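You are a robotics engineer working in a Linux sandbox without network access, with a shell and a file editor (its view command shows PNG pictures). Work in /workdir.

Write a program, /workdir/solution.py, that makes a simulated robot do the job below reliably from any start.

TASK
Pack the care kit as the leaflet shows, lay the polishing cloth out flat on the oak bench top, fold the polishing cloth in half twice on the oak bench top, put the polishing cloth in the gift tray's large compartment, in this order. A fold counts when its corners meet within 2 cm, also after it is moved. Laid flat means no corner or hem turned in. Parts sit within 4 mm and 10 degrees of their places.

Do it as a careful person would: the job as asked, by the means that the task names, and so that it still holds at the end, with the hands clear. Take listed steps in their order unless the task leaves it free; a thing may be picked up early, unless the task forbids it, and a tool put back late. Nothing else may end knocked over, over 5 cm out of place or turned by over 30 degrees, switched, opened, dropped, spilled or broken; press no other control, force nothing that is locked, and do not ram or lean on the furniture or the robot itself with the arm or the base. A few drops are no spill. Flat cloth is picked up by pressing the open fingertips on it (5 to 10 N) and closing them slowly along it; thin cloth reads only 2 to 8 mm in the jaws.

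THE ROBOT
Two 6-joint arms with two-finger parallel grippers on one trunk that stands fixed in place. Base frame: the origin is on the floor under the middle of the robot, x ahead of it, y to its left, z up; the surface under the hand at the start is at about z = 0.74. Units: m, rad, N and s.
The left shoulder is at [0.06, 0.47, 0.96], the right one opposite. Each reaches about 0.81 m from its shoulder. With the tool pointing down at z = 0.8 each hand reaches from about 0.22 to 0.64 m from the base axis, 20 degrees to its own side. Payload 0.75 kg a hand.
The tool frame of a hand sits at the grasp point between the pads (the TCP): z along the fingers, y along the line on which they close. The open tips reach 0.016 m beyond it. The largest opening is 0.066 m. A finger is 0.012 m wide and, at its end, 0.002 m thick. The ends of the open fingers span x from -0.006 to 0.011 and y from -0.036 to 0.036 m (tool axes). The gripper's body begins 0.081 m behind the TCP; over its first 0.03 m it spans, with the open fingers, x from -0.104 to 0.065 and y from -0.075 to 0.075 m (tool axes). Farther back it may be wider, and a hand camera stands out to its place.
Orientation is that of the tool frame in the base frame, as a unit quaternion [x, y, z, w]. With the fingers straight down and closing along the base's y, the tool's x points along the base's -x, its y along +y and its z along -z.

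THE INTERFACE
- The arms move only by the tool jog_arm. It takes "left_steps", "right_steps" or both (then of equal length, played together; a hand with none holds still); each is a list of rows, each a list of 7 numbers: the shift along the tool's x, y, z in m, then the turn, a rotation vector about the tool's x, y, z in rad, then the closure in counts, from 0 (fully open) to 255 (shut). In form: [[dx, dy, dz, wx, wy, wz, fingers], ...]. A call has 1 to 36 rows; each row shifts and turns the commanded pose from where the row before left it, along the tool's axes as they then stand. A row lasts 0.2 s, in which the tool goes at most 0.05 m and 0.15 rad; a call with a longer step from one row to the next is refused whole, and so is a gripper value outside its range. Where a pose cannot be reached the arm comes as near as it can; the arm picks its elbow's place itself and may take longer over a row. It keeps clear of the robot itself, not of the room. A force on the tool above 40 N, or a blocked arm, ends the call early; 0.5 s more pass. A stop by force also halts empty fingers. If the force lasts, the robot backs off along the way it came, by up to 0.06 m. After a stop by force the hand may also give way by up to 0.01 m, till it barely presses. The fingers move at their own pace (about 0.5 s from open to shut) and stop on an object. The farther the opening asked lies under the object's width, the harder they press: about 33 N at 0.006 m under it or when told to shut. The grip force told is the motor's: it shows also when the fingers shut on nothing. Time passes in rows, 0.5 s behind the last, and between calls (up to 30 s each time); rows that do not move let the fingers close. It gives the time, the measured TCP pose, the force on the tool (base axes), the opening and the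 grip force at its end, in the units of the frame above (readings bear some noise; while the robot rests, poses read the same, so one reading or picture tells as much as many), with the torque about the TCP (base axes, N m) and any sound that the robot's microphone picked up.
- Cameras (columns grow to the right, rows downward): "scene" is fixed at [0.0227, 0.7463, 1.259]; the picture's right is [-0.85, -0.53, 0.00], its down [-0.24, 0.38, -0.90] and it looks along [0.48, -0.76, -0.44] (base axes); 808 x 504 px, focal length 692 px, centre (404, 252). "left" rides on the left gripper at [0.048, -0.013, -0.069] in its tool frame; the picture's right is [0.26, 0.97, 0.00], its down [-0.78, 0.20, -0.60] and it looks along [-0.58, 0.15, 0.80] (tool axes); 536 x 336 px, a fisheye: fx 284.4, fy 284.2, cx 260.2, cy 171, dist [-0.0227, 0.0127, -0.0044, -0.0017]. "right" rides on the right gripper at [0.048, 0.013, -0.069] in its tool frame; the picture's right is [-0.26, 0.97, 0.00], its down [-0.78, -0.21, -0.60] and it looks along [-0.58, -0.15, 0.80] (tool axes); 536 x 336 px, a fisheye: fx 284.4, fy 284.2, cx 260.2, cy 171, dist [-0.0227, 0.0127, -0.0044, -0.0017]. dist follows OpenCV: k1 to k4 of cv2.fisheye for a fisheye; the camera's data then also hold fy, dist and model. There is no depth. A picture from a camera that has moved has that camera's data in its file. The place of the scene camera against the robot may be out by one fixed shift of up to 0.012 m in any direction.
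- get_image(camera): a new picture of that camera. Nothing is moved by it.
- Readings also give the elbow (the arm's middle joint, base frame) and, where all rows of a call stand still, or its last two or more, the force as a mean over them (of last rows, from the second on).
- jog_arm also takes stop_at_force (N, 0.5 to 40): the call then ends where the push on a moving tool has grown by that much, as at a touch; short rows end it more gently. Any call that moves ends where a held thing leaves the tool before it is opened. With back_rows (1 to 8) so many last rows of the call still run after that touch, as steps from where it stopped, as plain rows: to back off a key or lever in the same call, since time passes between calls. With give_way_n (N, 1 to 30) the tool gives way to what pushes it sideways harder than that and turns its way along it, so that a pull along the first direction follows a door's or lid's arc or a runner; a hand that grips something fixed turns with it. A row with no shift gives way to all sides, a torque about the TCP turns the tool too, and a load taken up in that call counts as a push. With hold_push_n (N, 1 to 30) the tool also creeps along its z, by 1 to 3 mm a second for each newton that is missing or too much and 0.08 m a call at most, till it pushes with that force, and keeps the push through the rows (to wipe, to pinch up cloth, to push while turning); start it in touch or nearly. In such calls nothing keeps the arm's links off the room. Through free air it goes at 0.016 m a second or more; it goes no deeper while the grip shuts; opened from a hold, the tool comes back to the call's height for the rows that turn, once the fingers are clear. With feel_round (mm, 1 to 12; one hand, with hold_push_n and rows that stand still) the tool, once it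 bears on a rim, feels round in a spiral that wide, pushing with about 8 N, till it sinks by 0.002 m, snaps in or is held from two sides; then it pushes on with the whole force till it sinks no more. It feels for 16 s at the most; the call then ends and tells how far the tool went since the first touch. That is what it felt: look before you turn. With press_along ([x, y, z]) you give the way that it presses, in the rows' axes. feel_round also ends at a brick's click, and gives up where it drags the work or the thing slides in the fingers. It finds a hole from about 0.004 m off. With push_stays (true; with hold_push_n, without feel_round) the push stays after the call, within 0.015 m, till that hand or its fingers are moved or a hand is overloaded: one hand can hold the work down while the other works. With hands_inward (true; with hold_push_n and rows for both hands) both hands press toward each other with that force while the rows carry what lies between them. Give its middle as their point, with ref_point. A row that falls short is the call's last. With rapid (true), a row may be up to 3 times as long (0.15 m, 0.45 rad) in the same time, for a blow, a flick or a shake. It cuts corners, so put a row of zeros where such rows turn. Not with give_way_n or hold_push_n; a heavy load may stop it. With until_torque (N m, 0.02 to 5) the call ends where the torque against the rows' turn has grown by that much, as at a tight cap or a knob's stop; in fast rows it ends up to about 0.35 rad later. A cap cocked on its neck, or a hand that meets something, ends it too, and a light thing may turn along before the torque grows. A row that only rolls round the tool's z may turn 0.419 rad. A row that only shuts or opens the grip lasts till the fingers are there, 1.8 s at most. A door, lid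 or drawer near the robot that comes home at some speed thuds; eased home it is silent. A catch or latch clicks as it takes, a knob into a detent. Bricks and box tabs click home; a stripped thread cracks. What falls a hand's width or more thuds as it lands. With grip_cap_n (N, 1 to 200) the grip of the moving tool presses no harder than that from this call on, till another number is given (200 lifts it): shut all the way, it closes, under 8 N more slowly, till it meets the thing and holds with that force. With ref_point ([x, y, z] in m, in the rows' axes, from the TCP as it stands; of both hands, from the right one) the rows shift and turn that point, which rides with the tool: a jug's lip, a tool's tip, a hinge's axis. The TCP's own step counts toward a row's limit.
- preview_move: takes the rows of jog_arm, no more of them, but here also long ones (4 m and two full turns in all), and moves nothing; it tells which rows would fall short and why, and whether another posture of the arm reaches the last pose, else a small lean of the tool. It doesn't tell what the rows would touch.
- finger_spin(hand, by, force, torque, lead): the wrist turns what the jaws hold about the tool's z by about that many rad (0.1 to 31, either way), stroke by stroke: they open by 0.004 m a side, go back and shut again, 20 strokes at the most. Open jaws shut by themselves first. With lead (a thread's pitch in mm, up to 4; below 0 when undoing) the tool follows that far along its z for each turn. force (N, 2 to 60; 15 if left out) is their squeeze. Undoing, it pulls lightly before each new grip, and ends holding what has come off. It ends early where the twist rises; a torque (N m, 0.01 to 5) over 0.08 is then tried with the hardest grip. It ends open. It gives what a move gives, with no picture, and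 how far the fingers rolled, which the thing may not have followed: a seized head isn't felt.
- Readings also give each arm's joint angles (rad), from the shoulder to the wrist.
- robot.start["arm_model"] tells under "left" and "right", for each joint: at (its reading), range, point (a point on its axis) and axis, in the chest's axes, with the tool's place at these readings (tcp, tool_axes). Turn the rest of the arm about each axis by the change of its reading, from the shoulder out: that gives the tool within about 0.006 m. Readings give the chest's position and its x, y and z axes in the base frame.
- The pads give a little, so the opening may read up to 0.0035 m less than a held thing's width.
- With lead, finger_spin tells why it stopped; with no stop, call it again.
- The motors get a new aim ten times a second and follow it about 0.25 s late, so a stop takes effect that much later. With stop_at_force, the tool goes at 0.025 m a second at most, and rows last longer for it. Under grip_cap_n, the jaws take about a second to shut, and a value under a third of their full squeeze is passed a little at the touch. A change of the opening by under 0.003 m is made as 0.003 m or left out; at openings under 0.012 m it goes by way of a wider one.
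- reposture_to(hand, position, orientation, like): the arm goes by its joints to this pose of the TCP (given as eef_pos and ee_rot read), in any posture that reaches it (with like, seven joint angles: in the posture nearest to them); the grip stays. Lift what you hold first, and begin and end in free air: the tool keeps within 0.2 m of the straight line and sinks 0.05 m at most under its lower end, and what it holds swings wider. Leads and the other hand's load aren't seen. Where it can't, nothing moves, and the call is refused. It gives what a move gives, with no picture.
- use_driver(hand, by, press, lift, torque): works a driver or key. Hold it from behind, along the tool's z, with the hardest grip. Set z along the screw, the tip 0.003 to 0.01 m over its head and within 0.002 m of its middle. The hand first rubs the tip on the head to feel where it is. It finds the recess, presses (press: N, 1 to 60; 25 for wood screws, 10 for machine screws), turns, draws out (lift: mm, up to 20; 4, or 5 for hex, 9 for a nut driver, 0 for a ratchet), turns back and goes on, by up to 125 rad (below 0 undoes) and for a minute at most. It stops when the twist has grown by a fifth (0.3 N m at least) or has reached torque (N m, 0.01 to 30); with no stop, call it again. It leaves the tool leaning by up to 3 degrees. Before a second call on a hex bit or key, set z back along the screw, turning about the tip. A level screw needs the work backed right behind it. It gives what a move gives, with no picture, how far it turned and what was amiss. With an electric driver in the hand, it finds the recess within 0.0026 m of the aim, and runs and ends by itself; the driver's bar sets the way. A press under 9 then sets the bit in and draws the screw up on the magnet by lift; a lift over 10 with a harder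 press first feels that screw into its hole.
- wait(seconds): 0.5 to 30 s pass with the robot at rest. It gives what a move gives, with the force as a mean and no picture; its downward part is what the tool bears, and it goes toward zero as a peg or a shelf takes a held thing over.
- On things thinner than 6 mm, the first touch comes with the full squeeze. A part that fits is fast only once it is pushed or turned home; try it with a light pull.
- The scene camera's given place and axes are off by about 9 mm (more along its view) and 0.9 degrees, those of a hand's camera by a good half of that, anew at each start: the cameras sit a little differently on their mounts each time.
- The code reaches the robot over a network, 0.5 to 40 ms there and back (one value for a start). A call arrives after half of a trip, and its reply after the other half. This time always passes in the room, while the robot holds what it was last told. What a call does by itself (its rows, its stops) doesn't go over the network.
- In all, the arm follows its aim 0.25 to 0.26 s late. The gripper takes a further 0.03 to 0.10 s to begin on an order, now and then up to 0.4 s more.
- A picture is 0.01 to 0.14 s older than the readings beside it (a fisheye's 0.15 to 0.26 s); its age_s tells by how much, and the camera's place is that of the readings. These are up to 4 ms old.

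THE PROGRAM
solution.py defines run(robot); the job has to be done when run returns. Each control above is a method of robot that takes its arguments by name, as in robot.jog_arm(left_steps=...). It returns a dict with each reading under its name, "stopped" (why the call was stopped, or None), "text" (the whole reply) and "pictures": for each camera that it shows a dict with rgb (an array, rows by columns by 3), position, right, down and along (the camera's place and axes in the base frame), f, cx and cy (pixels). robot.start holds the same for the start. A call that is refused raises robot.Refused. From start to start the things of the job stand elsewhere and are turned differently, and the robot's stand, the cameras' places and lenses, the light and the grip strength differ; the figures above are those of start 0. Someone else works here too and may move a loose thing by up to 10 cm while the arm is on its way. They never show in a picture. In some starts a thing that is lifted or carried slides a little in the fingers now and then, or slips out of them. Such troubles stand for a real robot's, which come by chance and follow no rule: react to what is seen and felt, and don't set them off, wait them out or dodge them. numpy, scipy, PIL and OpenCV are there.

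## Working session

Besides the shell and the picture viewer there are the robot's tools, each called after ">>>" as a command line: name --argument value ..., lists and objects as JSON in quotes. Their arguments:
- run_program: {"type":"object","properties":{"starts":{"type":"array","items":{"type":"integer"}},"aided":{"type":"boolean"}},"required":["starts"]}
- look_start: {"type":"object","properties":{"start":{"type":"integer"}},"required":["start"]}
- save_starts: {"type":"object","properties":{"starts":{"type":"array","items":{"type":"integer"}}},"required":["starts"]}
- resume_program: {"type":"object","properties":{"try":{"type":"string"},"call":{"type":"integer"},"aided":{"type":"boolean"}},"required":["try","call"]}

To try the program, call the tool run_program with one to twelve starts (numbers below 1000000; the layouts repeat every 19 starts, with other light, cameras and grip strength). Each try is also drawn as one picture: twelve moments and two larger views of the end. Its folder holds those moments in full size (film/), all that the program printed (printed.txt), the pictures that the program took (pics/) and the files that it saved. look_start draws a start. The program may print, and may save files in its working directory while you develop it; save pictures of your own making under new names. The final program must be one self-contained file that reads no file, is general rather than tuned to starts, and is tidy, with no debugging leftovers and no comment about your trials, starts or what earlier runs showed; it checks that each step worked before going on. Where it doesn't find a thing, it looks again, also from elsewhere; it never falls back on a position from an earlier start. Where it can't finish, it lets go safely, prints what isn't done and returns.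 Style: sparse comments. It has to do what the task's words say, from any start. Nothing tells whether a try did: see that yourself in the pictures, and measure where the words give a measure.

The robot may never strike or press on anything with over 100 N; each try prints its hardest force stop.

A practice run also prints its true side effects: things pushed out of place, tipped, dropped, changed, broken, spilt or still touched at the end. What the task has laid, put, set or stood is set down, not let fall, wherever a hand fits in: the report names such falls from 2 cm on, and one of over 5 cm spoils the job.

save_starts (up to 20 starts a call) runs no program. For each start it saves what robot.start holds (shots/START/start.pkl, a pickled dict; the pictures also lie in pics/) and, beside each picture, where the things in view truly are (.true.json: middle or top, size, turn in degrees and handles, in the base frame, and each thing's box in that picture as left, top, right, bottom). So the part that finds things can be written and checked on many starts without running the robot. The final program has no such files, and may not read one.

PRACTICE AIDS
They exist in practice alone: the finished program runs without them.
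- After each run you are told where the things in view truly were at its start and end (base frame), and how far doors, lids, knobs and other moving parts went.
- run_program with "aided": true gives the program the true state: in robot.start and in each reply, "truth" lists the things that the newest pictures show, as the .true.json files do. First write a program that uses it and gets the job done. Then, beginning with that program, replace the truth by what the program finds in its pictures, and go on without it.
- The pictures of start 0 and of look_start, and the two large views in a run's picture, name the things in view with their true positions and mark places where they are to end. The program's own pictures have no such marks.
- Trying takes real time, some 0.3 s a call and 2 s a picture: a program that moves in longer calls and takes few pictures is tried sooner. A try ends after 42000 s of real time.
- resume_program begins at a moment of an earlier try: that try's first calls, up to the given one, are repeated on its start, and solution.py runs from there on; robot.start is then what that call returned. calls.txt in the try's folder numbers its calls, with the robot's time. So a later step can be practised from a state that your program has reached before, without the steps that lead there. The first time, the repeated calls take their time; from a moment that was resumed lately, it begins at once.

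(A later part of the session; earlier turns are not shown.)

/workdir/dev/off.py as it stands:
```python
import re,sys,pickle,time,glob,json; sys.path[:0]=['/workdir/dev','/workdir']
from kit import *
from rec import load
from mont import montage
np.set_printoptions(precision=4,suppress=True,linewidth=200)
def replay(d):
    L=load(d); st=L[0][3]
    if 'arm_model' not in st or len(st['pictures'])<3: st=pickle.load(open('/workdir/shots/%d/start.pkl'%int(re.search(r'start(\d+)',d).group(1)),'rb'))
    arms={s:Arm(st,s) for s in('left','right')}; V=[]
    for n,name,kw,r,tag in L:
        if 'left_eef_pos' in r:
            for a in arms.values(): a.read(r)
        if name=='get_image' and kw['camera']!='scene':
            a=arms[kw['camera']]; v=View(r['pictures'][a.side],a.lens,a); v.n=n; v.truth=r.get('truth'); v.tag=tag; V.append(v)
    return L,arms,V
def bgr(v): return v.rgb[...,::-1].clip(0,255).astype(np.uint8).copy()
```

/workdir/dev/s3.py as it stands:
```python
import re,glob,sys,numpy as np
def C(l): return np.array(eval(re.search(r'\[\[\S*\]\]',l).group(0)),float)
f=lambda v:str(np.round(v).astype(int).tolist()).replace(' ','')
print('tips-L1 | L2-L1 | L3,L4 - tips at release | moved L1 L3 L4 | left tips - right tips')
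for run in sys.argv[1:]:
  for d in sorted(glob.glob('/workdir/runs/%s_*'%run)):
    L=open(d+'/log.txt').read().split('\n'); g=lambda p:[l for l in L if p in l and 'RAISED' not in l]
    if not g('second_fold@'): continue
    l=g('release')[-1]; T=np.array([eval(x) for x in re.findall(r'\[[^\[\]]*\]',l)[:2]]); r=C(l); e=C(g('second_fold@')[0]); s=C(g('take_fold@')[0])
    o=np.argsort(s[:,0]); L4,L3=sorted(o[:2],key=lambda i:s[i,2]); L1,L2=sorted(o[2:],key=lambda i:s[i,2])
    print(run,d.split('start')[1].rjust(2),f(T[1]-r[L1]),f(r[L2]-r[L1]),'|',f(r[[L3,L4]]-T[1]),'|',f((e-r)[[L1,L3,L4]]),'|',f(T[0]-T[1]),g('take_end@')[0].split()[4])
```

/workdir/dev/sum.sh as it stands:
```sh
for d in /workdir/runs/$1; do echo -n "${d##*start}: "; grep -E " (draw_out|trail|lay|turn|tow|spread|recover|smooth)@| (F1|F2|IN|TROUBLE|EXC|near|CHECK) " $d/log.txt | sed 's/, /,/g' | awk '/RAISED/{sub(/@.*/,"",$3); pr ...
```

>>> run_program --starts '[0,1,2,3,4,5,6,7,8,9,10,11]' --aided true

```text
start 0: the program ran to its end; ended at 442 s after 226 calls; force stops 0; side effects: care basket was pushed out of place; picture: runs/106_start0/film.png
truly, at the start (base frame, m): silver dip jar middle [0.445, 0.251, 0.772], turned 136.0 degrees; gem wash bottle middle [0.594, 0.18, 0.755], turned -173.0 degrees; rouge stick middle [0.316, 0.266, 0.78], turned 77.0 degrees; polish stick middle [0.387, 0.24, 0.78], turned 2.0 degrees; buffing block middle [0.367, 0.295, 0.771], turned 167.0 degrees; polishing cloth middle [0.572, -0.428, 0.759], its own corners [[0.676, -0.353, 0.781], [0.496, -0.334, 0.745], [0.464, -0.491, 0.745], [0.646, -0.5, 0.747]], 40% lying open; oak bench top top [0.645, 0.085, 0.74], turned -90.0 degrees; gift tray's large compartment top [0.396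, 0.085, 0.745], turned -90.0 degrees; care goods board middle [0.44, 0.265, 0.744], turned -90.0 degrees; gift tray middle [0.43, 0.085, 0.753], turned -90.0 degrees; care kit leaflet middle [0.77, 0.198, 0.873], turned -87.0 degrees
truly, at the end (base frame, m): silver dip jar middle [0.445, 0.251, 0.772], turned 136.0 degrees; gem wash bottle middle [0.594, 0.18, 0.755], turned -173.0 degrees; rouge stick middle [0.316, 0.266, 0.78], turned 77.0 degrees; polish stick middle [0.387, 0.24, 0.78], turned 2.0 degrees; buffing block middle [0.367, 0.295, 0.771], turned 167.0 degrees; polishing cloth middle [0.397, 0.086, 0.75], its own corners [[0.344, 0.013, 0.746], [0.337, 0.023, 0.758], [0.343, 0.002, 0.746], [0.331, 0.023, 0.749]], 29% lying open; oak bench top top [0.645, 0.085, 0.74], turned -90.0 degrees; gift tray's large compartment top [0.396, 0.085, 0.745], turned -90.0 degrees; gift tray middle [0.43, 0.085, 0.753], turned -90.0 degrees; care goods board middle [0.44, 0.265, 0.744], turned -90.0 degrees; care kit leaflet middle [0.77, 0.198, 0.873], turned -87.0 degrees

start 1: the program ran to its end; ended at 516 s after 248 calls; force stops 0; side effects: care basket was pushed out of place; picture: runs/106_start1/film.png
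truly, at the start (base frame, m): silver dip jar middle [0.44, 0.313, 0.769], turned 39.0 degrees; gem wash bottle middle [0.545, 0.292, 0.786], turned 25.0 degrees; rouge stick middle [0.502, 0.267, 0.78], turned -91.0 degrees; polish stick middle [0.381, 0.28, 0.78], turned 82.0 degrees; buffing block middle [0.295, 0.286, 0.771], turned -71.0 degrees; polishing cloth middle [0.577, -0.387, 0.759], its own corners [[0.698, -0.346, 0.781], [0.531, -0.275, 0.745], [0.455, -0.415, 0.745], [0.626, -0.478, 0.747]], 41% lying open; oak bench top top [0.645, 0.085, 0.74], turned -90.0 degrees; gift tray's large compartment top [0.396, 0.085, 0.745], turned -90.0 degrees; gift tray middle [0.43, 0.085, 0.753], turned -90.0 degrees; care goods board middle [0.435, 0.267, 0.744], turned -91.0 degrees; small basket middle [0.574, -0.384, 0.77], turned -119.0 degrees
truly, at the end (base frame, m): silver dip jar middle [0.44, 0.313, 0.769], turned 39.0 degrees; gem wash bottle middle [0.545, 0.292, 0.786], turned 25.0 degrees; rouge stick middle [0.502, 0.267, 0.78], turned -91.0 degrees; polish stick middle [0.381, 0.28, 0.78], turned 82.0 degrees; buffing block middle [0.295, 0.286, 0.771], turned -71.0 degrees; polishing cloth middle [0.408, 0.089, 0.75], its own corners [[0.346, 0.018, 0.746], [0.354, 0.016, 0.761], [0.353, 0.012, 0.756], [0.357, 0.014, 0.75]], 26% lying open; oak bench top top [0.645, 0.085, 0.74], turned -90.0 degrees; gift tray's large compartment top [0.395, 0.085, 0.745], turned -90.0 degrees; gift tray middle [0.43, 0.085, 0.753], turned -90.0 degrees; care goods board middle [0.435, 0.267, 0.744], turned -91.0 degrees; care kit leaflet middle [0.764, 0.177, 0.873], turned -80.0 degrees

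start 2: the program ran to its end; ended at 384 s after 189 calls; force stops 0; side effects: care basket was pushed out of place; picture: runs/106_start2/film.png
truly, at the start (base frame, m): silver dip jar middle [0.404, 0.24, 0.772], turned 163.0 degrees; gem wash bottle middle [0.562, 0.265, 0.786], turned -90.0 degrees; rouge stick middle [0.507, 0.265, 0.78], turned -90.0 degrees; polish stick middle [0.352, 0.351, 0.75], turned -180.0 degrees; buffing block middle [0.305, 0.242, 0.771], turned -4.0 degrees; polishing cloth middle [0.484, -0.341, 0.759], its own corners [[0.559, -0.238, 0.781], [0.382, -0.275, 0.745], [0.4, -0.434, 0.745], [0.576, -0.387, 0.747]], 41% lying open; oak bench top top [0.645, 0.085, 0.74], turned -90.0 degrees; gift tray's large compartment top [0.396, 0.085, 0.745], turned -90.0 degrees; gift tray middle [0.43, 0.085, 0.753], turned -90.0 degrees; care goods board middle [0.44, 0.265, 0.744], turned -90.0 degrees; small basket middle [0.48, -0.34, 0.77], turned -84.0 degrees
truly, at the end (base frame, m): silver dip jar middle [0.404, 0.24, 0.772], turned 163.0 degrees; gem wash bottle middle [0.562, 0.265, 0.786], turned -90.0 degrees; rouge stick middle [0.507, 0.265, 0.78], turned -90.0 degrees; polish stick middle [0.352, 0.351, 0.75], turned -180.0 degrees; buffing block middle [0.305, 0.242, 0.771], turned -4.0 degrees; polishing cloth middle [0.402, -0.125, 0.744], its own corners [[0.554, -0.183, 0.741], [0.304, -0.158, 0.742], [0.261, -0.18, 0.755], [0.533, -0.188, 0.742]], 50% lying open; oak bench top top [0.645, 0.085, 0.74], turned -90.0 degrees; gift tray's large compartment top [0.396, 0.085, 0.745], turned -90.0 degrees; gift tray middle [0.43, 0.085, 0.753], turned -90.0 degrees; care goods board middle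 [0.44, 0.265, 0.744], turned -90.0 degrees; teal t-shirt middle [0.627, 0.63, 0.766], its own corners (two of the hem, then the upper outer ends) [[0.604, 0.685, 0.746], [0.651, 0.66, 0.742], [0.593, 0.621, 0.741], [0.773, 0.632, 0.747]], the middle of its top edge [0.665, 0.591, 0.742], 20% lying open; care kit leaflet middle [0.791, 0.133, 0.873], turned -92.0 degrees

start 3: the program ran to its end; ended at 501 s after 251 calls; force stops 0; side effects: care basket was pushed out of place; picture: runs/106_start3/film.png
truly, at the start (base frame, m): silver dip jar middle [0.446, 0.293, 0.772], turned 47.0 degrees; gem wash bottle middle [0.625, 0.213, 0.778], turned 59.0 degrees; rouge stick middle [0.556, 0.27, 0.78], turned -42.0 degrees; polish stick middle [0.342, 0.206, 0.77], turned -174.0 degrees; buffing block middle [0.355, 0.333, 0.751], turned 110.0 degrees; polishing cloth middle [0.482, -0.459, 0.759], its own corners [[0.591, -0.393, 0.781], [0.413, -0.36, 0.745], [0.369, -0.514, 0.745], [0.55, -0.537, 0.747]], 40% lying open; oak bench top top [0.645, 0.085, 0.74], turned -90.0 degrees; gift tray's large compartment top [0.396, 0.085, 0.745], turned -90.0 degrees; gift tray middle [0.43, 0.085, 0.753], turned -90.0 degrees; small basket middle [0.479, -0.457, 0.77], turned -106.0 degrees; teal t-shirt middle [0.627, 0.63, 0.766], its own corners (two of the hem, then the upper outer ends) [[0.604, 0.685, 0.746], [0.651, 0.66, 0.742], [0.593, 0.621, 0.741], [0.773, 0.632, 0.747]], the middle of its top edge [0.665, 0.591, 0.742], 20% lying open
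truly, at the end (base frame, m): silver dip jar middle [0.446, 0.293, 0.772], turned 47.0 degrees; gem wash bottle middle [0.625, 0.213, 0.778], turned 59.0 degrees; rouge stick middle [0.556, 0.27, 0.78], turned -42.0 degrees; polish stick middle [0.342, 0.206, 0.77], turned -174.0 degrees; buffing block middle [0.355, 0.333, 0.751], turned 110.0 degrees; polishing cloth middle [0.461, -0.209, 0.742], its own corners [[0.608, -0.349, 0.742], [0.549, -0.086, 0.747], [0.327, -0.076, 0.742], [0.333, -0.349, 0.747]], 96% lying open; oak bench top top [0.645, 0.085, 0.74], turned -90.0 degrees; gift tray's large compartment top [0.396, 0.085, 0.745], turned -90.0 degrees; gift tray middle [0.43, 0.085, 0.753], turned -90.0 degrees; care goods board middle [0.44, 0.265, 0.744], turned -90.0 degrees; teal t-shirt middle [0.627, 0.63, 0.766], its own corners (two of the hem, then the upper outer ends) [[0.604, 0.685, 0.746], [0.651, 0.66, 0.742], [0.593, 0.621, 0.741], [0.773, 0.632, 0.747]], the middle of its top edge [0.665, 0.591, 0.742], 20% lying open

start 4: the program ran to its end; ended at 642 s after 322 calls; force stops 0; side effects: care basket was pushed out of place; picture: runs/106_start4/film.png
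truly, at the start (base frame, m): silver dip jar middle [0.443, 0.265, 0.772], turned -90.0 degrees; gem wash bottle middle [0.636, 0.238, 0.755], turned 85.0 degrees; rouge stick middle [0.386, 0.287, 0.78], turned -91.0 degrees; polish stick middle [0.538, 0.344, 0.75], turned -180.0 degrees; buffing block middle [0.326, 0.265, 0.771], turned -90.0 degrees; polishing cloth middle [0.523, -0.386, 0.759], its own corners [[0.632, -0.319, 0.781], [0.454, -0.287, 0.745], [0.411, -0.441, 0.745], [0.592, -0.463, 0.747]], 40% lying open; oak bench top top [0.645, 0.085, 0.74], turned -90.0 degrees; gift tray's large compartment top [0.396, 0.085, 0.745], turned -90.0 degrees; gift tray middle [0.43, 0.085, 0.753], turned -90.0 degrees; care goods board middle [0.44, 0.265, 0.744], turned -90.0 degrees; small basket middle [0.52, -0.384, 0.77], turned -106.0 degrees
truly, at the end (base frame, m): silver dip jar middle [0.443, 0.265, 0.772], turned -90.0 degrees; gem wash bottle middle [0.636, 0.238, 0.755], turned 85.0 degrees; rouge stick middle [0.386, 0.287, 0.78], turned -91.0 degrees; polish stick middle [0.538, 0.344, 0.75], turned -180.0 degrees; buffing block middle [0.326, 0.265, 0.771], turned -90.0 degrees; polishing cloth middle [0.401, 0.089, 0.751], its own corners [[0.338, 0.021, 0.746], [0.34, 0.028, 0.767], [0.34, 0.012, 0.748], [0.336, 0.03, 0.753]], 26% lying open; oak bench top top [0.645, 0.085, 0.74], turned -90.0 degrees; gift tray's large compartment top [0.396, 0.085, 0.745], turned -90.0 degrees; gift tray middle [0.43, 0.085, 0.753], turned -90.0 degrees; care goods board middle [0.44, 0.265, 0.744], turned -90.0 degrees; care kit leaflet middle [0.778, 0.16, 0.873], turned -102.0 degrees

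start 5: the program ran to its end; ended at 495 s after 244 calls; force stops 0; side effects: care basket was pushed out of place; picture: runs/106_start5/film.png
truly, at the start (base frame, m): silver dip jar middle [0.326, 0.266, 0.772], turned 96.0 degrees; gem wash bottle middle [0.583, 0.298, 0.786], turned 19.0 degrees; rouge stick middle [0.394, 0.249, 0.78], turned 176.0 degrees; polish stick middle [0.406, 0.348, 0.75], turned 2.0 degrees; buffing block middle [0.524, 0.285, 0.771], turned 37.0 degrees; polishing cloth middle [0.583, -0.443, 0.759], its own corners [[0.709, -0.42, 0.781], [0.555, -0.325, 0.745], [0.458, -0.453, 0.745], [0.619, -0.54, 0.747]], 41% lying open; oak bench top top [0.645, 0.085, 0.74], turned -90.0 degrees; gift tray's large compartment top [0.396, 0.085, 0.745], turned -90.0 degrees; care goods board middle [0.453, 0.269, 0.744], turned -88.0 degrees; gift tray middle [0.43, 0.085, 0.753], turned -90.0 degrees; care kit leaflet middle [0.785, 0.101, 0.873], turned -94.0 degrees
truly, at the end (base frame, m): silver dip jar middle [0.326, 0.266, 0.772], turned 96.0 degrees; gem wash bottle middle [0.583, 0.298, 0.786], turned 19.0 degrees; rouge stick middle [0.394, 0.249, 0.78], turned 176.0 degrees; polish stick middle [0.406, 0.348, 0.75], turned 2.0 degrees; buffing block middle [0.524, 0.285, 0.771], turned 37.0 degrees; polishing cloth middle [0.45, -0.203, 0.742], its own corners [[0.593, -0.344, 0.745], [0.589, -0.069, 0.743], [0.312, -0.069, 0.746], [0.316, -0.343, 0.746]], 100% lying open; oak bench top top [0.645, 0.085, 0.74], turned -90.0 degrees; gift tray's large compartment top [0.396, 0.085, 0.745], turned -90.0 degrees; gift tray middle [0.43, 0.085, 0.753], turned -90.0 degrees; care goods board middle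 [0.453, 0.269, 0.744], turned -88.0 degrees; teal t-shirt middle [0.627, 0.63, 0.766], its own corners (two of the hem, then the upper outer ends) [[0.604, 0.685, 0.746], [0.651, 0.66, 0.742], [0.593, 0.621, 0.741], [0.773, 0.632, 0.747]], the middle of its top edge [0.665, 0.591, 0.742], 20% lying open

start 6: the program ran to its end; ended at 588 s after 303 calls; force stops 0; side effects: care basket was pushed out of place; picture: runs/106_start6/film.png
truly, at the start (base frame, m): silver dip jar middle [0.398, 0.268, 0.772], turned -91.0 degrees; gem wash bottle middle [0.582, 0.235, 0.757], turned -102.0 degrees; rouge stick middle [0.452, 0.318, 0.772], turned 114.0 degrees; polish stick middle [0.323, 0.208, 0.768], turned 129.0 degrees; buffing block middle [0.283, 0.32, 0.768], turned -52.0 degrees; polishing cloth middle [0.525, -0.379, 0.759], its own corners [[0.608, -0.282, 0.781], [0.429, -0.306, 0.745], [0.435, -0.466, 0.745], [0.614, -0.431, 0.747]], 40% lying open; oak bench top top [0.595, 0.085, 0.74], turned -90.0 degrees; gift tray's large compartment top [0.346, 0.085, 0.745], turned -90.0 degrees; gift tray middle [0.38, 0.085, 0.753], turned -90.0 degrees; care goods board middle [0.394, 0.268, 0.744], turned -91.0 degrees; care kit leaflet middle [0.736, 0.131, 0.873], turned -79.0 degrees; small basket middle [0.522, -0.378, 0.77], turned -88.0 degrees
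truly, at the end (base frame, m): silver dip jar middle [0.398, 0.268, 0.772], turned -91.0 degrees; gem wash bottle middle [0.582, 0.234, 0.757], turned -102.0 degrees; rouge stick middle [0.452, 0.318, 0.772], turned 114.0 degrees; polish stick middle [0.323, 0.208, 0.768], turned 129.0 degrees; buffing block middle [0.283, 0.32, 0.768], turned -52.0 degrees; polishing cloth middle [0.353, 0.09, 0.752], its own corners [[0.304, 0.026, 0.746], [0.295, 0.028, 0.754], [0.29, 0.008, 0.747], [0.3, 0.035, 0.747]], 28% lying open; oak bench top top [0.595, 0.085, 0.74], turned -90.0 degrees; gift tray's large compartment top [0.346, 0.085, 0.745], turned -90.0 degrees; gift tray middle [0.38, 0.085, 0.753], turned -90.0 degrees; care goods board middle [0.394, 0.268, 0.744], turned -91.0 degrees

start 7: the program ran to its end; ended at 617 s after 313 calls; force stops 0; side effects: care basket was pushed out of place; picture: runs/106_start7/film.png
truly, at the start (base frame, m): silver dip jar middle [0.443, 0.265, 0.772], turned -90.0 degrees; gem wash bottle middle [0.558, 0.294, 0.786], turned 25.0 degrees; rouge stick middle [0.544, 0.214, 0.772], turned -174.0 degrees; polish stick middle [0.38, 0.206, 0.77], turned 6.0 degrees; buffing block middle [0.326, 0.265, 0.771], turned -90.0 degrees; polishing cloth middle [0.691, -0.315, 0.759], its own corners [[0.796, -0.241, 0.781], [0.616, -0.22, 0.745], [0.582, -0.377, 0.745], [0.764, -0.387, 0.747]], 40% lying open; oak bench top top [0.645, 0.085, 0.74], turned -90.0 degrees; gift tray's large compartment top [0.396, 0.085, 0.745], turned -90.0 degrees; teal t-shirt middle [0.627, 0.63, 0.766], its own corners (two of the hem, then the upper outer ends) [[0.604, 0.685, 0.746], [0.651, 0.66, 0.742],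 [0.593, 0.621, 0.741], [0.773, 0.632, 0.747]], the middle of its top edge [0.665, 0.591, 0.742], 20% lying open; gift tray middle [0.43, 0.085, 0.753], turned -90.0 degrees
truly, at the end (base frame, m): silver dip jar middle [0.443, 0.265, 0.772], turned -90.0 degrees; gem wash bottle middle [0.558, 0.294, 0.786], turned 25.0 degrees; rouge stick middle [0.544, 0.214, 0.772], turned -174.0 degrees; polish stick middle [0.381, 0.206, 0.77], turned 5.0 degrees; buffing block middle [0.326, 0.265, 0.771], turned -90.0 degrees; polishing cloth middle [0.402, 0.087, 0.75], its own corners [[0.347, 0.018, 0.746], [0.343, 0.015, 0.765], [0.342, 0.012, 0.747], [0.356, 0.016, 0.747]], 27% lying open; oak bench top top [0.645, 0.085, 0.74], turned -90.0 degrees; gift tray's large compartment top [0.396, 0.085, 0.745], turned -90.0 degrees; gift tray middle [0.43, 0.085, 0.753], turned -90.0 degrees; care goods board middle [0.44, 0.265, 0.744], turned -90.0 degrees; care kit leaflet middle [0.776, 0.091, 0.873], turned -93.0 degrees; teal t-shirt middle [0.627, 0.63, 0.766], its own corners (two of the hem, then the upper outer ends) [[0.604, 0.685, 0.746], [0.651, 0.66, 0.742], [0.593, 0.621, 0.741], [0.773, 0.632, 0.747]], the middle of its top edge [0.665, 0.591, 0.742], 20% lying open

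start 8: the program ran to its end; ended at 466 s after 228 calls; force stops 0; side effects: care basket was pushed out of place; picture: runs/106_start8/film.png
truly, at the start (base frame, m): silver dip jar middle [0.456, 0.273, 0.772], turned -86.0 degrees; gem wash bottle middle [0.516, 0.283, 0.786], turned 179.0 degrees; rouge stick middle [0.637, 0.207, 0.75], turned -170.0 degrees; polish stick middle [0.403, 0.286, 0.78], turned 180.0 degrees; buffing block middle [0.294, 0.279, 0.769], turned -131.0 degrees; polishing cloth middle [0.633, -0.456, 0.759], its own corners [[0.699, -0.346, 0.781], [0.526, -0.401, 0.745], [0.559, -0.557, 0.745], [0.73, -0.493, 0.747]], 40% lying open; oak bench top top [0.645, 0.085, 0.74], turned -90.0 degrees; gift tray's large compartment top [0.395, 0.085, 0.745], turned -90.0 degrees; teal t-shirt middle [0.627, 0.63, 0.766], its own corners (two of the hem, then the upper outer ends) [[0.604, 0.685, 0.746], [0.651, 0.66, 0.742], [0.593, 0.621, 0.741], [0.773, 0.632, 0.747]], the middle of its top edge [0.665, 0.591, 0.742], 20% lying open; gift tray middle [0.43, 0.085, 0.753], turned -90.0 degrees
truly, at the end (base frame, m): silver dip jar middle [0.456, 0.273, 0.772], turned -86.0 degrees; gem wash bottle middle [0.516, 0.283, 0.786], turned 179.0 degrees; rouge stick middle [0.637, 0.207, 0.75], turned -170.0 degrees; polish stick middle [0.403, 0.286, 0.78], turned 180.0 degrees; buffing block middle [0.294, 0.279, 0.769], turned -131.0 degrees; polishing cloth middle [0.4, 0.093, 0.752], its own corners [[0.342, 0.022, 0.746], [0.343, 0.019, 0.759], [0.345, 0.013, 0.75], [0.338, 0.032, 0.748]], 26% lying open; oak bench top top [0.645, 0.085, 0.74], turned -90.0 degrees; gift tray's large compartment top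 [0.395, 0.085, 0.745], turned -90.0 degrees; gift tray middle [0.43, 0.085, 0.753], turned -90.0 degrees; care goods board middle [0.453, 0.272, 0.744], turned -86.0 degrees; care kit leaflet middle [0.79, 0.037, 0.873], turned -80.0 degrees; teal t-shirt middle [0.627, 0.63, 0.766], its own corners (two of the hem, then the upper outer ends) [[0.604, 0.685, 0.746], [0.651, 0.66, 0.742], [0.593, 0.621, 0.741], [0.773, 0.632, 0.747]], the middle of its top edge [0.665, 0.591, 0.742], 20% lying open

start 9: the program ran to its end; ended at 449 s after 226 calls; force stops 0; side effects: care basket was pushed out of place; picture: runs/106_start9/film.png
truly, at the start (base frame, m): silver dip jar middle [0.3, 0.265, 0.772], turned 167.0 degrees; gem wash bottle middle [0.578, 0.233, 0.786], turned 119.0 degrees; rouge stick middle [0.497, 0.294, 0.78], turned 12.0 degrees; polish stick middle [0.57, 0.353, 0.75], turned 1.0 degrees; buffing block middle [0.378, 0.333, 0.751], turned -90.0 degrees; polishing cloth middle [0.506, -0.325, 0.759], its own corners [[0.587, -0.226, 0.781], [0.408, -0.253, 0.745], [0.416, -0.413, 0.745], [0.595, -0.376, 0.747]], 40% lying open; oak bench top top [0.645, 0.085, 0.74], turned -90.0 degrees; gift tray's large compartment top [0.395, 0.085, 0.745], turned -90.0 degrees; gift tray middle [0.43, 0.085, 0.753], turned -90.0 degrees; care goods board middle [0.44, 0.265, 0.744], turned -90.0 degrees; small basket middle [0.502, -0.324, 0.77], turned -87.0 degrees; care kit leaflet middle [0.78, 0.054, 0.873], turned -105.0 degrees
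truly, at the end (base frame, m): silver dip jar middle [0.3, 0.265, 0.772], turned 167.0 degrees; gem wash bottle middle [0.578, 0.233, 0.786], turned 119.0 degrees; rouge stick middle [0.497, 0.294, 0.78], turned 12.0 degrees; polish stick middle [0.57, 0.353, 0.75], turned 1.0 degrees; buffing block middle [0.378, 0.333, 0.751], turned -90.0 degrees; polishing cloth middle [0.399, 0.096, 0.75], its own corners [[0.33, 0.024, 0.747], [0.342, 0.03, 0.752], [0.344, 0.023, 0.749], [0.337, 0.023, 0.748]], 26% lying open; oak bench top top [0.645, 0.085, 0.74], turned -90.0 degrees; gift tray's large compartment top [0.395, 0.085, 0.745], turned -90.0 degrees; gift tray middle [0.43, 0.085, 0.753], turned -90.0 degrees; care goods board middle [0.44, 0.265, 0.744], turned -90.0 degrees; care kit leaflet middle [0.78, 0.054, 0.873], turned -105.0 degrees; teal t-shirt middle [0.627, 0.631, 0.766], its own corners (two of the hem, then the upper outer ends) [[0.604, 0.686, 0.746], [0.65, 0.66, 0.742], [0.593, 0.621, 0.741], [0.773, 0.632, 0.747]], the middle of its top edge [0.665, 0.591, 0.742], 20% lying open

start 10: the program ran to its end; ended at 483 s after 241 calls; force stops 0; side effects: care basket was pushed out of place; picture: runs/106_start10/film.png
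truly, at the start (base frame, m): silver dip jar middle [0.447, 0.243, 0.772], turned -78.0 degrees; gem wash bottle middle [0.627, 0.261, 0.756], turned 88.0 degrees; rouge stick middle [0.301, 0.342, 0.75], turned 0.0 degrees; polish stick middle [0.315, 0.206, 0.77], turned 113.0 degrees; buffing block middle [0.326, 0.265, 0.771], turned -90.0 degrees; polishing cloth middle [0.592, -0.406, 0.759], its own corners [[0.633, -0.285, 0.781], [0.475, -0.374, 0.745], [0.54, -0.52, 0.745], [0.694, -0.422, 0.747]], 40% lying open; oak bench top top [0.645, 0.085, 0.74], turned -90.0 degrees; gift tray's large compartment top [0.396, 0.085, 0.745], turned -90.0 degrees; care goods board middle [0.44, 0.265, 0.744], turned -90.0 degrees; gift tray middle [0.43, 0.085, 0.753], turned -90.0 degrees
truly, at the end (base frame, m): silver dip jar middle [0.447, 0.243, 0.772], turned -78.0 degrees; gem wash bottle middle [0.627, 0.261, 0.756], turned 88.0 degrees; rouge stick middle [0.301, 0.342, 0.75], turned 0.0 degrees; polish stick middle [0.315, 0.206, 0.77], turned 113.0 degrees; buffing block middle [0.326, 0.265, 0.771], turned -90.0 degrees; polishing cloth middle [0.47, -0.221, 0.742], its own corners [[0.615, -0.362, 0.741], [0.591, -0.101, 0.751], [0.335, -0.088, 0.743], [0.339, -0.357, 0.749]], 99% lying open; oak bench top top [0.645, 0.085, 0.74], turned -90.0 degrees; gift tray's large compartment top [0.396, 0.085, 0.745], turned -90.0 degrees; small basket middle [0.724, -0.472, 0.77], turned -89.0 degrees; care kit leaflet middle [0.75, 0.059, 0.873], turned -93.0 degrees; gift tray middle [0.43, 0.085, 0.753], turned -90.0 degrees; care goods board middle [0.44, 0.265, 0.744], turned -90.0 degrees; teal t-shirt middle [0.627, 0.63, 0.766], its own corners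 (two of the hem, then the upper outer ends) [[0.604, 0.685, 0.746], [0.651, 0.66, 0.742], [0.593, 0.621, 0.741], [0.773, 0.632, 0.747]], the middle of its top edge [0.665, 0.591, 0.742], 20% lying open

start 11: the program ran to its end; ended at 416 s after 206 calls; force stops 0; side effects: care basket was pushed out of place; picture: runs/106_start11/film.png
truly, at the start (base frame, m): silver dip jar middle [0.448, 0.317, 0.768], turned -91.0 degrees; gem wash bottle middle [0.508, 0.237, 0.786], turned 137.0 degrees; rouge stick middle [0.498, 0.298, 0.78], turned -154.0 degrees; polish stick middle [0.386, 0.204, 0.771], turned -105.0 degrees; buffing block middle [0.285, 0.256, 0.768], turned -104.0 degrees; polishing cloth middle [0.662, -0.487, 0.759], its own corners [[0.778, -0.434, 0.781], [0.604, -0.381, 0.745], [0.543, -0.529, 0.745], [0.72, -0.572, 0.747]], 41% lying open; oak bench top top [0.645, 0.085, 0.74], turned -90.0 degrees; gift tray's large compartment top [0.395, 0.085, 0.745], turned -90.0 degrees; care goods board middle [0.448, 0.265, 0.744], turned -88.0 degrees; gift tray middle [0.43, 0.085, 0.753], turned -90.0 degrees
truly, at the end (base frame, m): silver dip jar middle [0.448, 0.317, 0.768], turned -91.0 degrees; gem wash bottle middle [0.508, 0.237, 0.786], turned 137.0 degrees; rouge stick middle [0.498, 0.298, 0.78], turned -154.0 degrees; polish stick middle [0.386, 0.204, 0.771], turned -104.0 degrees; buffing block middle [0.285, 0.256, 0.768], turned -104.0 degrees; polishing cloth middle [0.402, 0.087, 0.75], its own corners [[0.338, 0.015, 0.746], [0.349, 0.012, 0.762], [0.348, 0.015, 0.759], [0.345, 0.012, 0.748]], 26% lying open; oak bench top top [0.645, 0.085, 0.74], turned -90.0 degrees; gift tray's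 large compartment top [0.395, 0.085, 0.745], turned -90.0 degrees; gift tray middle [0.43, 0.085, 0.753], turned -90.0 degrees; care goods board middle [0.448, 0.265, 0.744], turned -88.0 degrees; care kit leaflet middle [0.794, 0.135, 0.873], turned -83.0 degrees
```

```bash
cd /workdir/dev; sh sum.sh '106_*'; python3 s3.py 106; python3 s4.py 106
```

```text
0: draw_out42 u43 w97 lay97 smooth98 smooth98 w00 FLAT.00(132,t253) {158  F1 [[4,11,-4],[-6,11,-9]]} u53 {199  F2 [[15,0,1],[-11,-11,4],[1,2,16]] 28 28} u29 {226  IN [[-1,-11,0],[-13,10,3],[-7,10,12]] 24 25} 
1: draw_out49 u50 w84 lay84 w86 w98 smooth99 w98 FLAT.98(156,t325) {182  F1 [[-4,-5,-6],[-8,4,-1]]} u51 {223  F2 [[2,9,5],[6,11,16],[4,6,16]] 13 20} u26 {248  IN [[11,-4,4],[7,-6,10],[8,-2,15]] 12 17} 
10: draw_out44 u42 w97 lay97 smooth98 w98 u98 FLAT.98(144,t276) {168  F1 [[15,9,-9],[34,20,0]]} u51 {182  TROUBLE a pose is out of reach} recover51 u52 u51 w99 lay99 !spread {241  EXC SystemError('time') [('run',47),('spread',2093),('see',7)]} 
11: draw_out40 u40 w99 lay99 w99 FLAT.99(116,t232) {140  F1 [[-5,-5,-1],[-10,4,-2]]} u51 {181  F2 [[5,6,1],[0,6,13],[4,7,17]] 8 19} u26 {206  IN [[7,-3,2],[10,0,13],[11,-3,16]] 11 20} 
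2: draw_out47 u44 u46 w76 lay76 w75 w96 smooth99 smooth99 w99 FLAT.99(165,t324) {189  F1 [[21,5,-1],[43,22,-13]]} 
3: draw_out39 u39 w99 lay99 smooth99 w00 FLAT.00(128,t255) {154  F1 [[0,-3,-7],[-1,3,0]]} u49 {172  TROUBLE an arm has not got to its goal} recover51 u51 u50 w96 lay96 smooth96 smooth96 !spread {251  EXC SystemError('time') [('run',47),('spread',2093),('see',7)]} 
4: draw_out39 u40 w97 lay97 smooth99 w99 smooth98 u93 w99 w99 smooth99 w98 w00 smooth00 u99 FLAT.99(230,t449) {254  F1 [[13,7,-8],[2,2,-1]]} u51 {295  F2 [[5,1,6],[-11,-1,9],[-8,6,26]] 16 28} u27 {322  IN [[2,-9,2],[-2,9,7],[2,7,21]] 18 25} 
5: draw_out44 u44 w97 lay97 smooth97 smooth98 w99 FLAT.99(139,t274) {163  F1 [[1,-4,-7],[-10,14,-5]]} u51 {181  TROUBLE an arm has not got to its goal} recover51 u51 w99 lay99 smooth00 !spread {244  EXC SystemError('time') [('run',47),('spread',2093),('see',7)]} 
6: draw_out39 u39 u39 w99 lay99 smooth99 smooth00 smooth00 w00 u99 smooth00 u93 w00 w00 FLAT.00(209,t401) {235  F1 [[9,5,-7],[13,18,-12]]} u53 {276  F2 [[-9,-2,1],[1,-14,4],[-15,-5,13]] 18 20} u28 {303  IN [[-14,-18,1],[-4,9,1],[-9,2,8]] 29 29} 
7: draw_out42 u43 w87 lay87 w98 w99 smooth99 smooth98 !smooth recover98 u98 w99 w99 smooth00 FLAT.00(221,t432) {247  F1 [[-4,-3,-2],[-8,5,-6]]} u51 {288  F2 [[3,7,2],[4,-5,13],[0,2,28]] 12 28} u26 {313  IN [[-5,-6,1],[9,-2,1],[-4,-3,19]] 15 22} 
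8: draw_out42 u43 w99 lay99 smooth00 smooth00 w99 FLAT.99(136,t280) {160  F1 [[6,7,-5],[0,4,-3]]} u53 {201  F2 [[-8,-2,5],[9,3,19],[-4,2,24]] 18 24} u26 {228  IN [[-4,10,2],[3,-9,4],[1,-3,13]] 20 20} 
9: draw_out40 u40 u40 w00 lay00 w00 FLAT.00(132,t265) {156  F1 [[-2,-4,-4],[-10,4,-5]]} u51 {197  F2 [[2,6,2],[5,12,3],[3,12,6]] 13 14} u27 {226  IN [[7,-1,1],[14,-1,2],[12,6,5]] 14 14} 
tips-L1 | L2-L1 | L3,L4 - tips at release | moved L1 L3 L4 | left tips - right tips
106  0 [-23,20,13] [-10,-12,4] | [[23,-25,12],[13,-27,13]] | [[0,-8,-1],[15,-3,-25],[11,1,-11]] | [1,94,7] w2.7/2.3
106  1 [-19,32,13] [2,9,6] | [[5,-29,7],[9,-28,15]] | [[0,-3,0],[18,0,-4],[16,4,-12]] | [12,96,3] w2.4/2.4
106 11 [-19,36,11] [5,6,1] | [[15,-31,2],[17,-30,14]] | [[1,-3,0],[5,-2,0],[7,-2,-8]] | [7,94,5] w2.2/2.8
106  4 [-18,27,12] [-12,-4,7] | [[18,-28,9],[3,-27,15]] | [[3,0,0],[8,2,-15],[10,6,-1]] | [9,94,5] w2.3/2.3
106  6 [-18,21,14] [-9,-3,0] | [[20,-27,9],[3,-19,-3]] | [[8,-5,0],[7,-13,-19],[8,-12,2]] | [6,99,8] w2.0/2.3
106  7 [-26,25,12] [2,7,3] | [[18,-30,6],[16,-27,16]] | [[1,-15,0],[13,-15,-5],[11,-11,0]] | [5,97,9] w2.5/2.5
106  8 [-25,24,12] [-8,-3,2] | [[19,-31,10],[11,-33,13]] | [[1,8,0],[16,18,-3],[11,19,-1]] | [8,96,7] w2.2/2.2
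106  9 [-14,38,12] [2,6,1] | [[17,-21,-3],[12,-29,10]] | [[-1,-1,0],[1,-6,-6],[4,2,-16]] | [8,95,4] w2.2/2.5
per hand (L,R): touch-mid, asym after pinch (far-near), loop, tilt deg, width | at release, final
106_0   8 -16  46   0   2 -11 -11 |   2   6  36   0   2 -12 -11 | dx -1
106_1   9 -10  34   0   2  -3  -4 |  -3   4  37   0   2   5   5 | dx -6
106_10  -2  10  32   0   2 -20 -20 | -10  17  36  -0   2  -8  -9 | dx 24
106_11   4  -4  35   0   2  -3  -4 |  -2   7  42   0   2   5   5 | dx -8
106_2   6  -0  52   0   2 -19 -22 |  -5   8  35  -0   2  -5  -5 | dx 32
106_3   7   2  32   0   2  -2  -3 |  -9   6  40  -1   3   2   3 | dx -0
106_4   4  -6  32   0   2  -2  -2 |  -0   5  37   0   2  -6  -7 | dx 8
106_5   5 -16  41   0   2 -12 -14 |  -7   4  45  -0   2   5   4 | dx -4
106_6  10 -14  33   0   3 -17 -18 |   1   2  36   0   2  -3  -5 | dx 11
106_7   6  -8  41   1   2  -5  -5 |  -4  10  42   0   2   3   3 | dx -6
106_8   1   1  35  -0   2  -4  -4 |  -4  11  36   0   2  -7  -7 | dx 3
106_9   4   0  34   0   2  -3  -4 |  -1  -0  44  -0   2   4   4 | dx -6
[-0.42  0.26  0.02 -0.35 -0.16  0.99  1.  ] [5.6 8.5 5.  0.3 0.2 7.2 7.5]
```

```bash
cd /workdir/runs; for s in 3 5 10; do grep -B7 -m1 TROUBLE 106_start$s/log.txt | cut -c1-200; echo; done; sed -n 168,175p 106_start3/calls.txt | cut -c1-250
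```

```text
 154  316  F1 [[0, -3, -7], [-1, 3, 0]]
 159  325   turn@154   w25.0/66.0 [[616,-235,1],[339,-237,1],[340,-240,1],[615,-233,7]] 0.49
 165  334   see@159  share 0.48 c[470, -172] short 79  w25.0/66.0 [[616,-235,1],[339,-237,1],[340,-240,1],[615,-233,7]] 0.49
 171  347    take_fold@166 left 0.010 w8.6/66.0 [[613,-232,1],[338,-242,1],[338,-244,1],[613,-230,8]] 0.50
 172  349      stopped an arm has not got to its goal
 172  349   take_end@165 RAISED Stopped('an arm has not got to its goal')
 172  349  second_fold@154 RAISED Stopped('an arm has not got to its goal')
 172  349  TROUBLE an arm has not got to its goal

 163  337  F1 [[1, -4, -7], [-10, 14, -5]]
 168  348   turn@163   w25.1/65.4 [[619,-235,1],[338,-231,1],[348,-245,6],[617,-231,8]] 0.51
 174  355   see@168  share 0.49 c[473, -174] short 79  w25.1/65.4 [[619,-235,1],[338,-231,1],[348,-245,6],[617,-231,8]] 0.51
 180  369    take_fold@175 left 0.010 w2.8/65.4 [[617,-236,1],[336,-224,1],[344,-239,4],[614,-231,8]] 0.49
 181  371      stopped an arm has not got to its goal
 181  371   take_end@174 RAISED Stopped('an arm has not got to its goal')
 181  371  second_fold@163 RAISED Stopped('an arm has not got to its goal')
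 181  371  TROUBLE an arm has not got to its goal

 168  340  see@161  share 0.50 c[411, -134] short 78  w24.7/66.0 [[562,-190,2],[310,-181,1],[276,-201,1],[547,-199,11]] 0.50
 168  340  F1 [[15, 9, -9], [34, 20, 0]]
 173  350   turn@168   w24.7/66.0 [[629,-219,4],[374,-214,1],[340,-233,1],[615,-228,12]] 0.51
 179  358   see@173  share 0.49 c[476, -169] short 78  w24.7/66.0 [[629,-219,4],[374,-214,1],[340,-233,1],[615,-228,12]] 0.51
 182  366    take_fold@180 RAISED Trouble('a pose is out of reach')
 182  366   take_end@179 RAISED Trouble('a pose is out of reach')
 182  366  second_fold@168 RAISED Trouble('a pose is out of reach')
 182  366  TROUBLE a pose is out of reach

168 341.4 s get_image
169 343.0 s jog_arm
170 343.9 s jog_arm
171 347.6 s jog_arm
172 349.7 s jog_arm
173 351.0 s jog_arm
174 352.5 s jog_arm
175 356.8 s jog_arm
```

```bash
cd /workdir/dev; cat s4.py; cat ev.py; cat off.py
```

```text
from off import *
import tracer
from tracer import mm
def C(l): return np.array(eval(re.search(r'\[\[\S*\]\]',l).group(0)),float)
print('per hand (L,R): touch-mid, asym after pinch (far-near), loop, tilt deg, width | at release, final')
X=[]
for d in sorted(sum((glob.glob('/workdir/runs/%s_*'%r) for r in sys.argv[1:]),[])):
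    lines=open(d+'/log.txt').read().split('\n'); g=lambda p:[l for l in lines if p in l and 'RAISED' not in l]
    if not g('first_fold@'): continue
    f=tracer.U(open(sorted(glob.glob(d+'/state*.pkl'),key=len)[-1],'rb')).load()[0]['f']
    i=lines.index(g('take_midline@')[0]); a=C([l for l in lines[:i] if 'see@' in l][-1]); m,r,b=C(lines[i]),C(g('release')[0]),C(g('first_fold@')[0]); n1=int(lines[i].split()[0])
    o=np.argsort(a[:,0]); n=sorted(o[:2],key=lambda i:-a[i,1]); fa=sorted(o[2:],key=lambda i:-a[i,1]); T={}
    for k,name,kw,rep,tag in load(d):
        if 'left_eef_pos' in rep and k in (n1-4,n1):
            for x in f.rig.arms: x.read(rep)
            T[k]=[(x.tips()*1000,x.pose()[1],x.width*1000) for x in f.rig.arms]
    row=[[T[n1-4][j][0][0]-(a[fa[j],0]+a[n[j],0])/2,m[fa[j],0]+m[n[j],0]-2*T[n1][j][0][0],(a-m)[fa[j],0]-(a-m)[n[j],0],math.degrees(T[n1-4][j][1][2,1]),T[n1][j][2],r[n[j],1]-r[fa[j],1],b[n[j],1]-b[fa[j],1]] for j in (0,1)]; X+=row
    print(d.split('/')[-1].replace('start',''),*[' '.join('%3.0f'%v for v in x)+' |' for x in row],'dx %.0f'%(b[fa]-b[n]).mean(0)[0])
print(np.corrcoef(np.array(X).T)[-1].round(2),np.std(X,0).round(1))
"""ev.py cols scale RUN starts(a,b) 'pattern:offs[:which]' ... : pictures relative to the last picture before a log line"""
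from off import *
import re
ims=[];lab=[]
for k in sys.argv[4].split(','):
    d='/workdir/runs/%s_start%s'%(sys.argv[3],k); P=[(n,r['pictures']) for n,name,kw,r,tag in load(d) if name=='get_image']
    for spec in sys.argv[5:]:
        pat,offs,*w=spec.split(':'); N=[int(l.split()[0]) for l in open(d+'/log.txt') if re.search(pat,l)]
        if not N: continue
        i=max(i for i,(n,_) in enumerate(P) if n<=N[int(w[0]) if w else -1])
        for o in map(int,offs.split(',')):
            n,ps=P[min(i+o,len(P)-1)]
            for c,p in ps.items():
                im=p['rgb'][...,::-1]; im=cv2.resize(im[60:250,430:733],(536,336)) if c=='scene' else im
                ims.append((255*(im/255)**.75).astype(np.uint8)); lab.append('%s:%d'%(k,n))
montage(ims,'/workdir/tmp/m.png',int(sys.argv[1]),float(sys.argv[2]),lab)
import re,sys,pickle,time,glob,json; sys.path[:0]=['/workdir/dev','/workdir']
from kit import *
from rec import load
from mont import montage
np.set_printoptions(precision=4,suppress=True,linewidth=200)
def replay(d):
    L=load(d); st=L[0][3]
    if 'arm_model' not in st or len(st['pictures'])<3: st=pickle.load(open('/workdir/shots/%d/start.pkl'%int(re.search(r'start(\d+)',d).group(1)),'rb'))
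    arms={s:Arm(st,s) for s in('left','right')}; V=[]
    for n,name,kw,r,tag in L:
        if 'left_eef_pos' in r:
            for a in arms.values(): a.read(r)
        if name=='get_image' and kw['camera']!='scene':
            a=arms[kw['camera']]; v=View(r['pictures'][a.side],a.lens,a); v.n=n; v.truth=r.get('truth'); v.tag=tag; V.append(v)
    return L,arms,V
def bgr(v): return v.rgb[...,::-1].clip(0,255).astype(np.uint8).copy()
```

```bash
cd /workdir/dev; sed -i 's/math.degrees(T\[n1-4\]\[j\]\[1\]\[2,1\])/math.degrees(bearing(-T[n1-4][j][1][:,0]))/' s4.py; python3 s4.py 106 100; python3 ev.py 4 0.75 106 2,10,6,1 'release:0:0' ' F1 :-1'
```

```text
per hand (L,R): touch-mid, asym after pinch (far-near), loop, tilt deg, width | at release, final
100_0   1  -1  29 -91   2  -2  -2 |   4  -2  42 -91   3   2   2 | dx 2
100_10  -3  19  29 -91   3  27  28 | -10  19  36 -91   3  -1  -1 | dx 16
100_11   7  -5  33 -91   2  -2  -3 |  -2   8  37 -91   3  -2  -2 | dx 4
100_14   2  -2  34 -90   2   2   2 |  -3   4  36 -90   2   0   0 | dx -0
100_15   0  -7  34 -90   2   1   2 |  -2   6  35 -90   2  -3  -3 | dx 4
100_16   3  -3  33 -92   2  -1  -2 |   0   9  38 -92   2   2   1 | dx 0
100_2   6 -11  52 -90   2 -10 -11 |  -7   8  42 -89   2  -2  -2 | dx 0
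100_3   2  -1  33 -90   2  -9  -9 |  -6   7  36 -90   2  -6  -6 | dx 5
100_4  -0  -0  30 -90   2   0   0 |   1   5  38 -90   2  -5  -5 | dx 8
100_9   4  -5  31 -91   2  -9  -9 |   3  -1  38 -90   2  -2  -2 | dx 4
106_0   8 -16  46 -90   2 -11 -11 |   2   6  36 -90   2 -12 -11 | dx -1
106_1   9 -10  34 -101   2  -3  -4 |  -3   4  37 -101   2   5   5 | dx -6
106_10  -2  10  32 -91   2 -20 -20 | -10  17  36 -90   2  -8  -9 | dx 24
106_11   4  -4  35 -102   2  -3  -4 |  -2   7  42 -102   2   5   5 | dx -8
106_2   6  -0  52 -90   2 -19 -22 |  -5   8  35 -90   2  -5  -5 | dx 32
106_3   7   2  32 -102   2  -2  -3 |  -9   6  40 -102   3   2   3 | dx -0
106_4   4  -6  32 -90   2  -2  -2 |  -0   5  37 -90   2  -6  -7 | dx 8
106_5   5 -16  41 -103   2 -12 -14 |  -7   4  45 -102   2   5   4 | dx -4
106_6  10 -14  33 -90   3 -17 -18 |   1   2  36 -90   2  -3  -5 | dx 11
106_7   6  -8  41 -103   2  -5  -5 |  -4  10  42 -102   2   3   3 | dx -6
106_8   1   1  35 -90   2  -4  -4 |  -4  11  36 -90   2  -7  -7 | dx 3
106_9   4   0  34 -101   2  -3  -4 |  -1  -0  44 -101   2   4   4 | dx -6
[-0.37  0.39 -0.21 -0.22  0.12  1.    1.  ] [5.  8.2 5.2 5.2 0.3 7.5 7.9]
```

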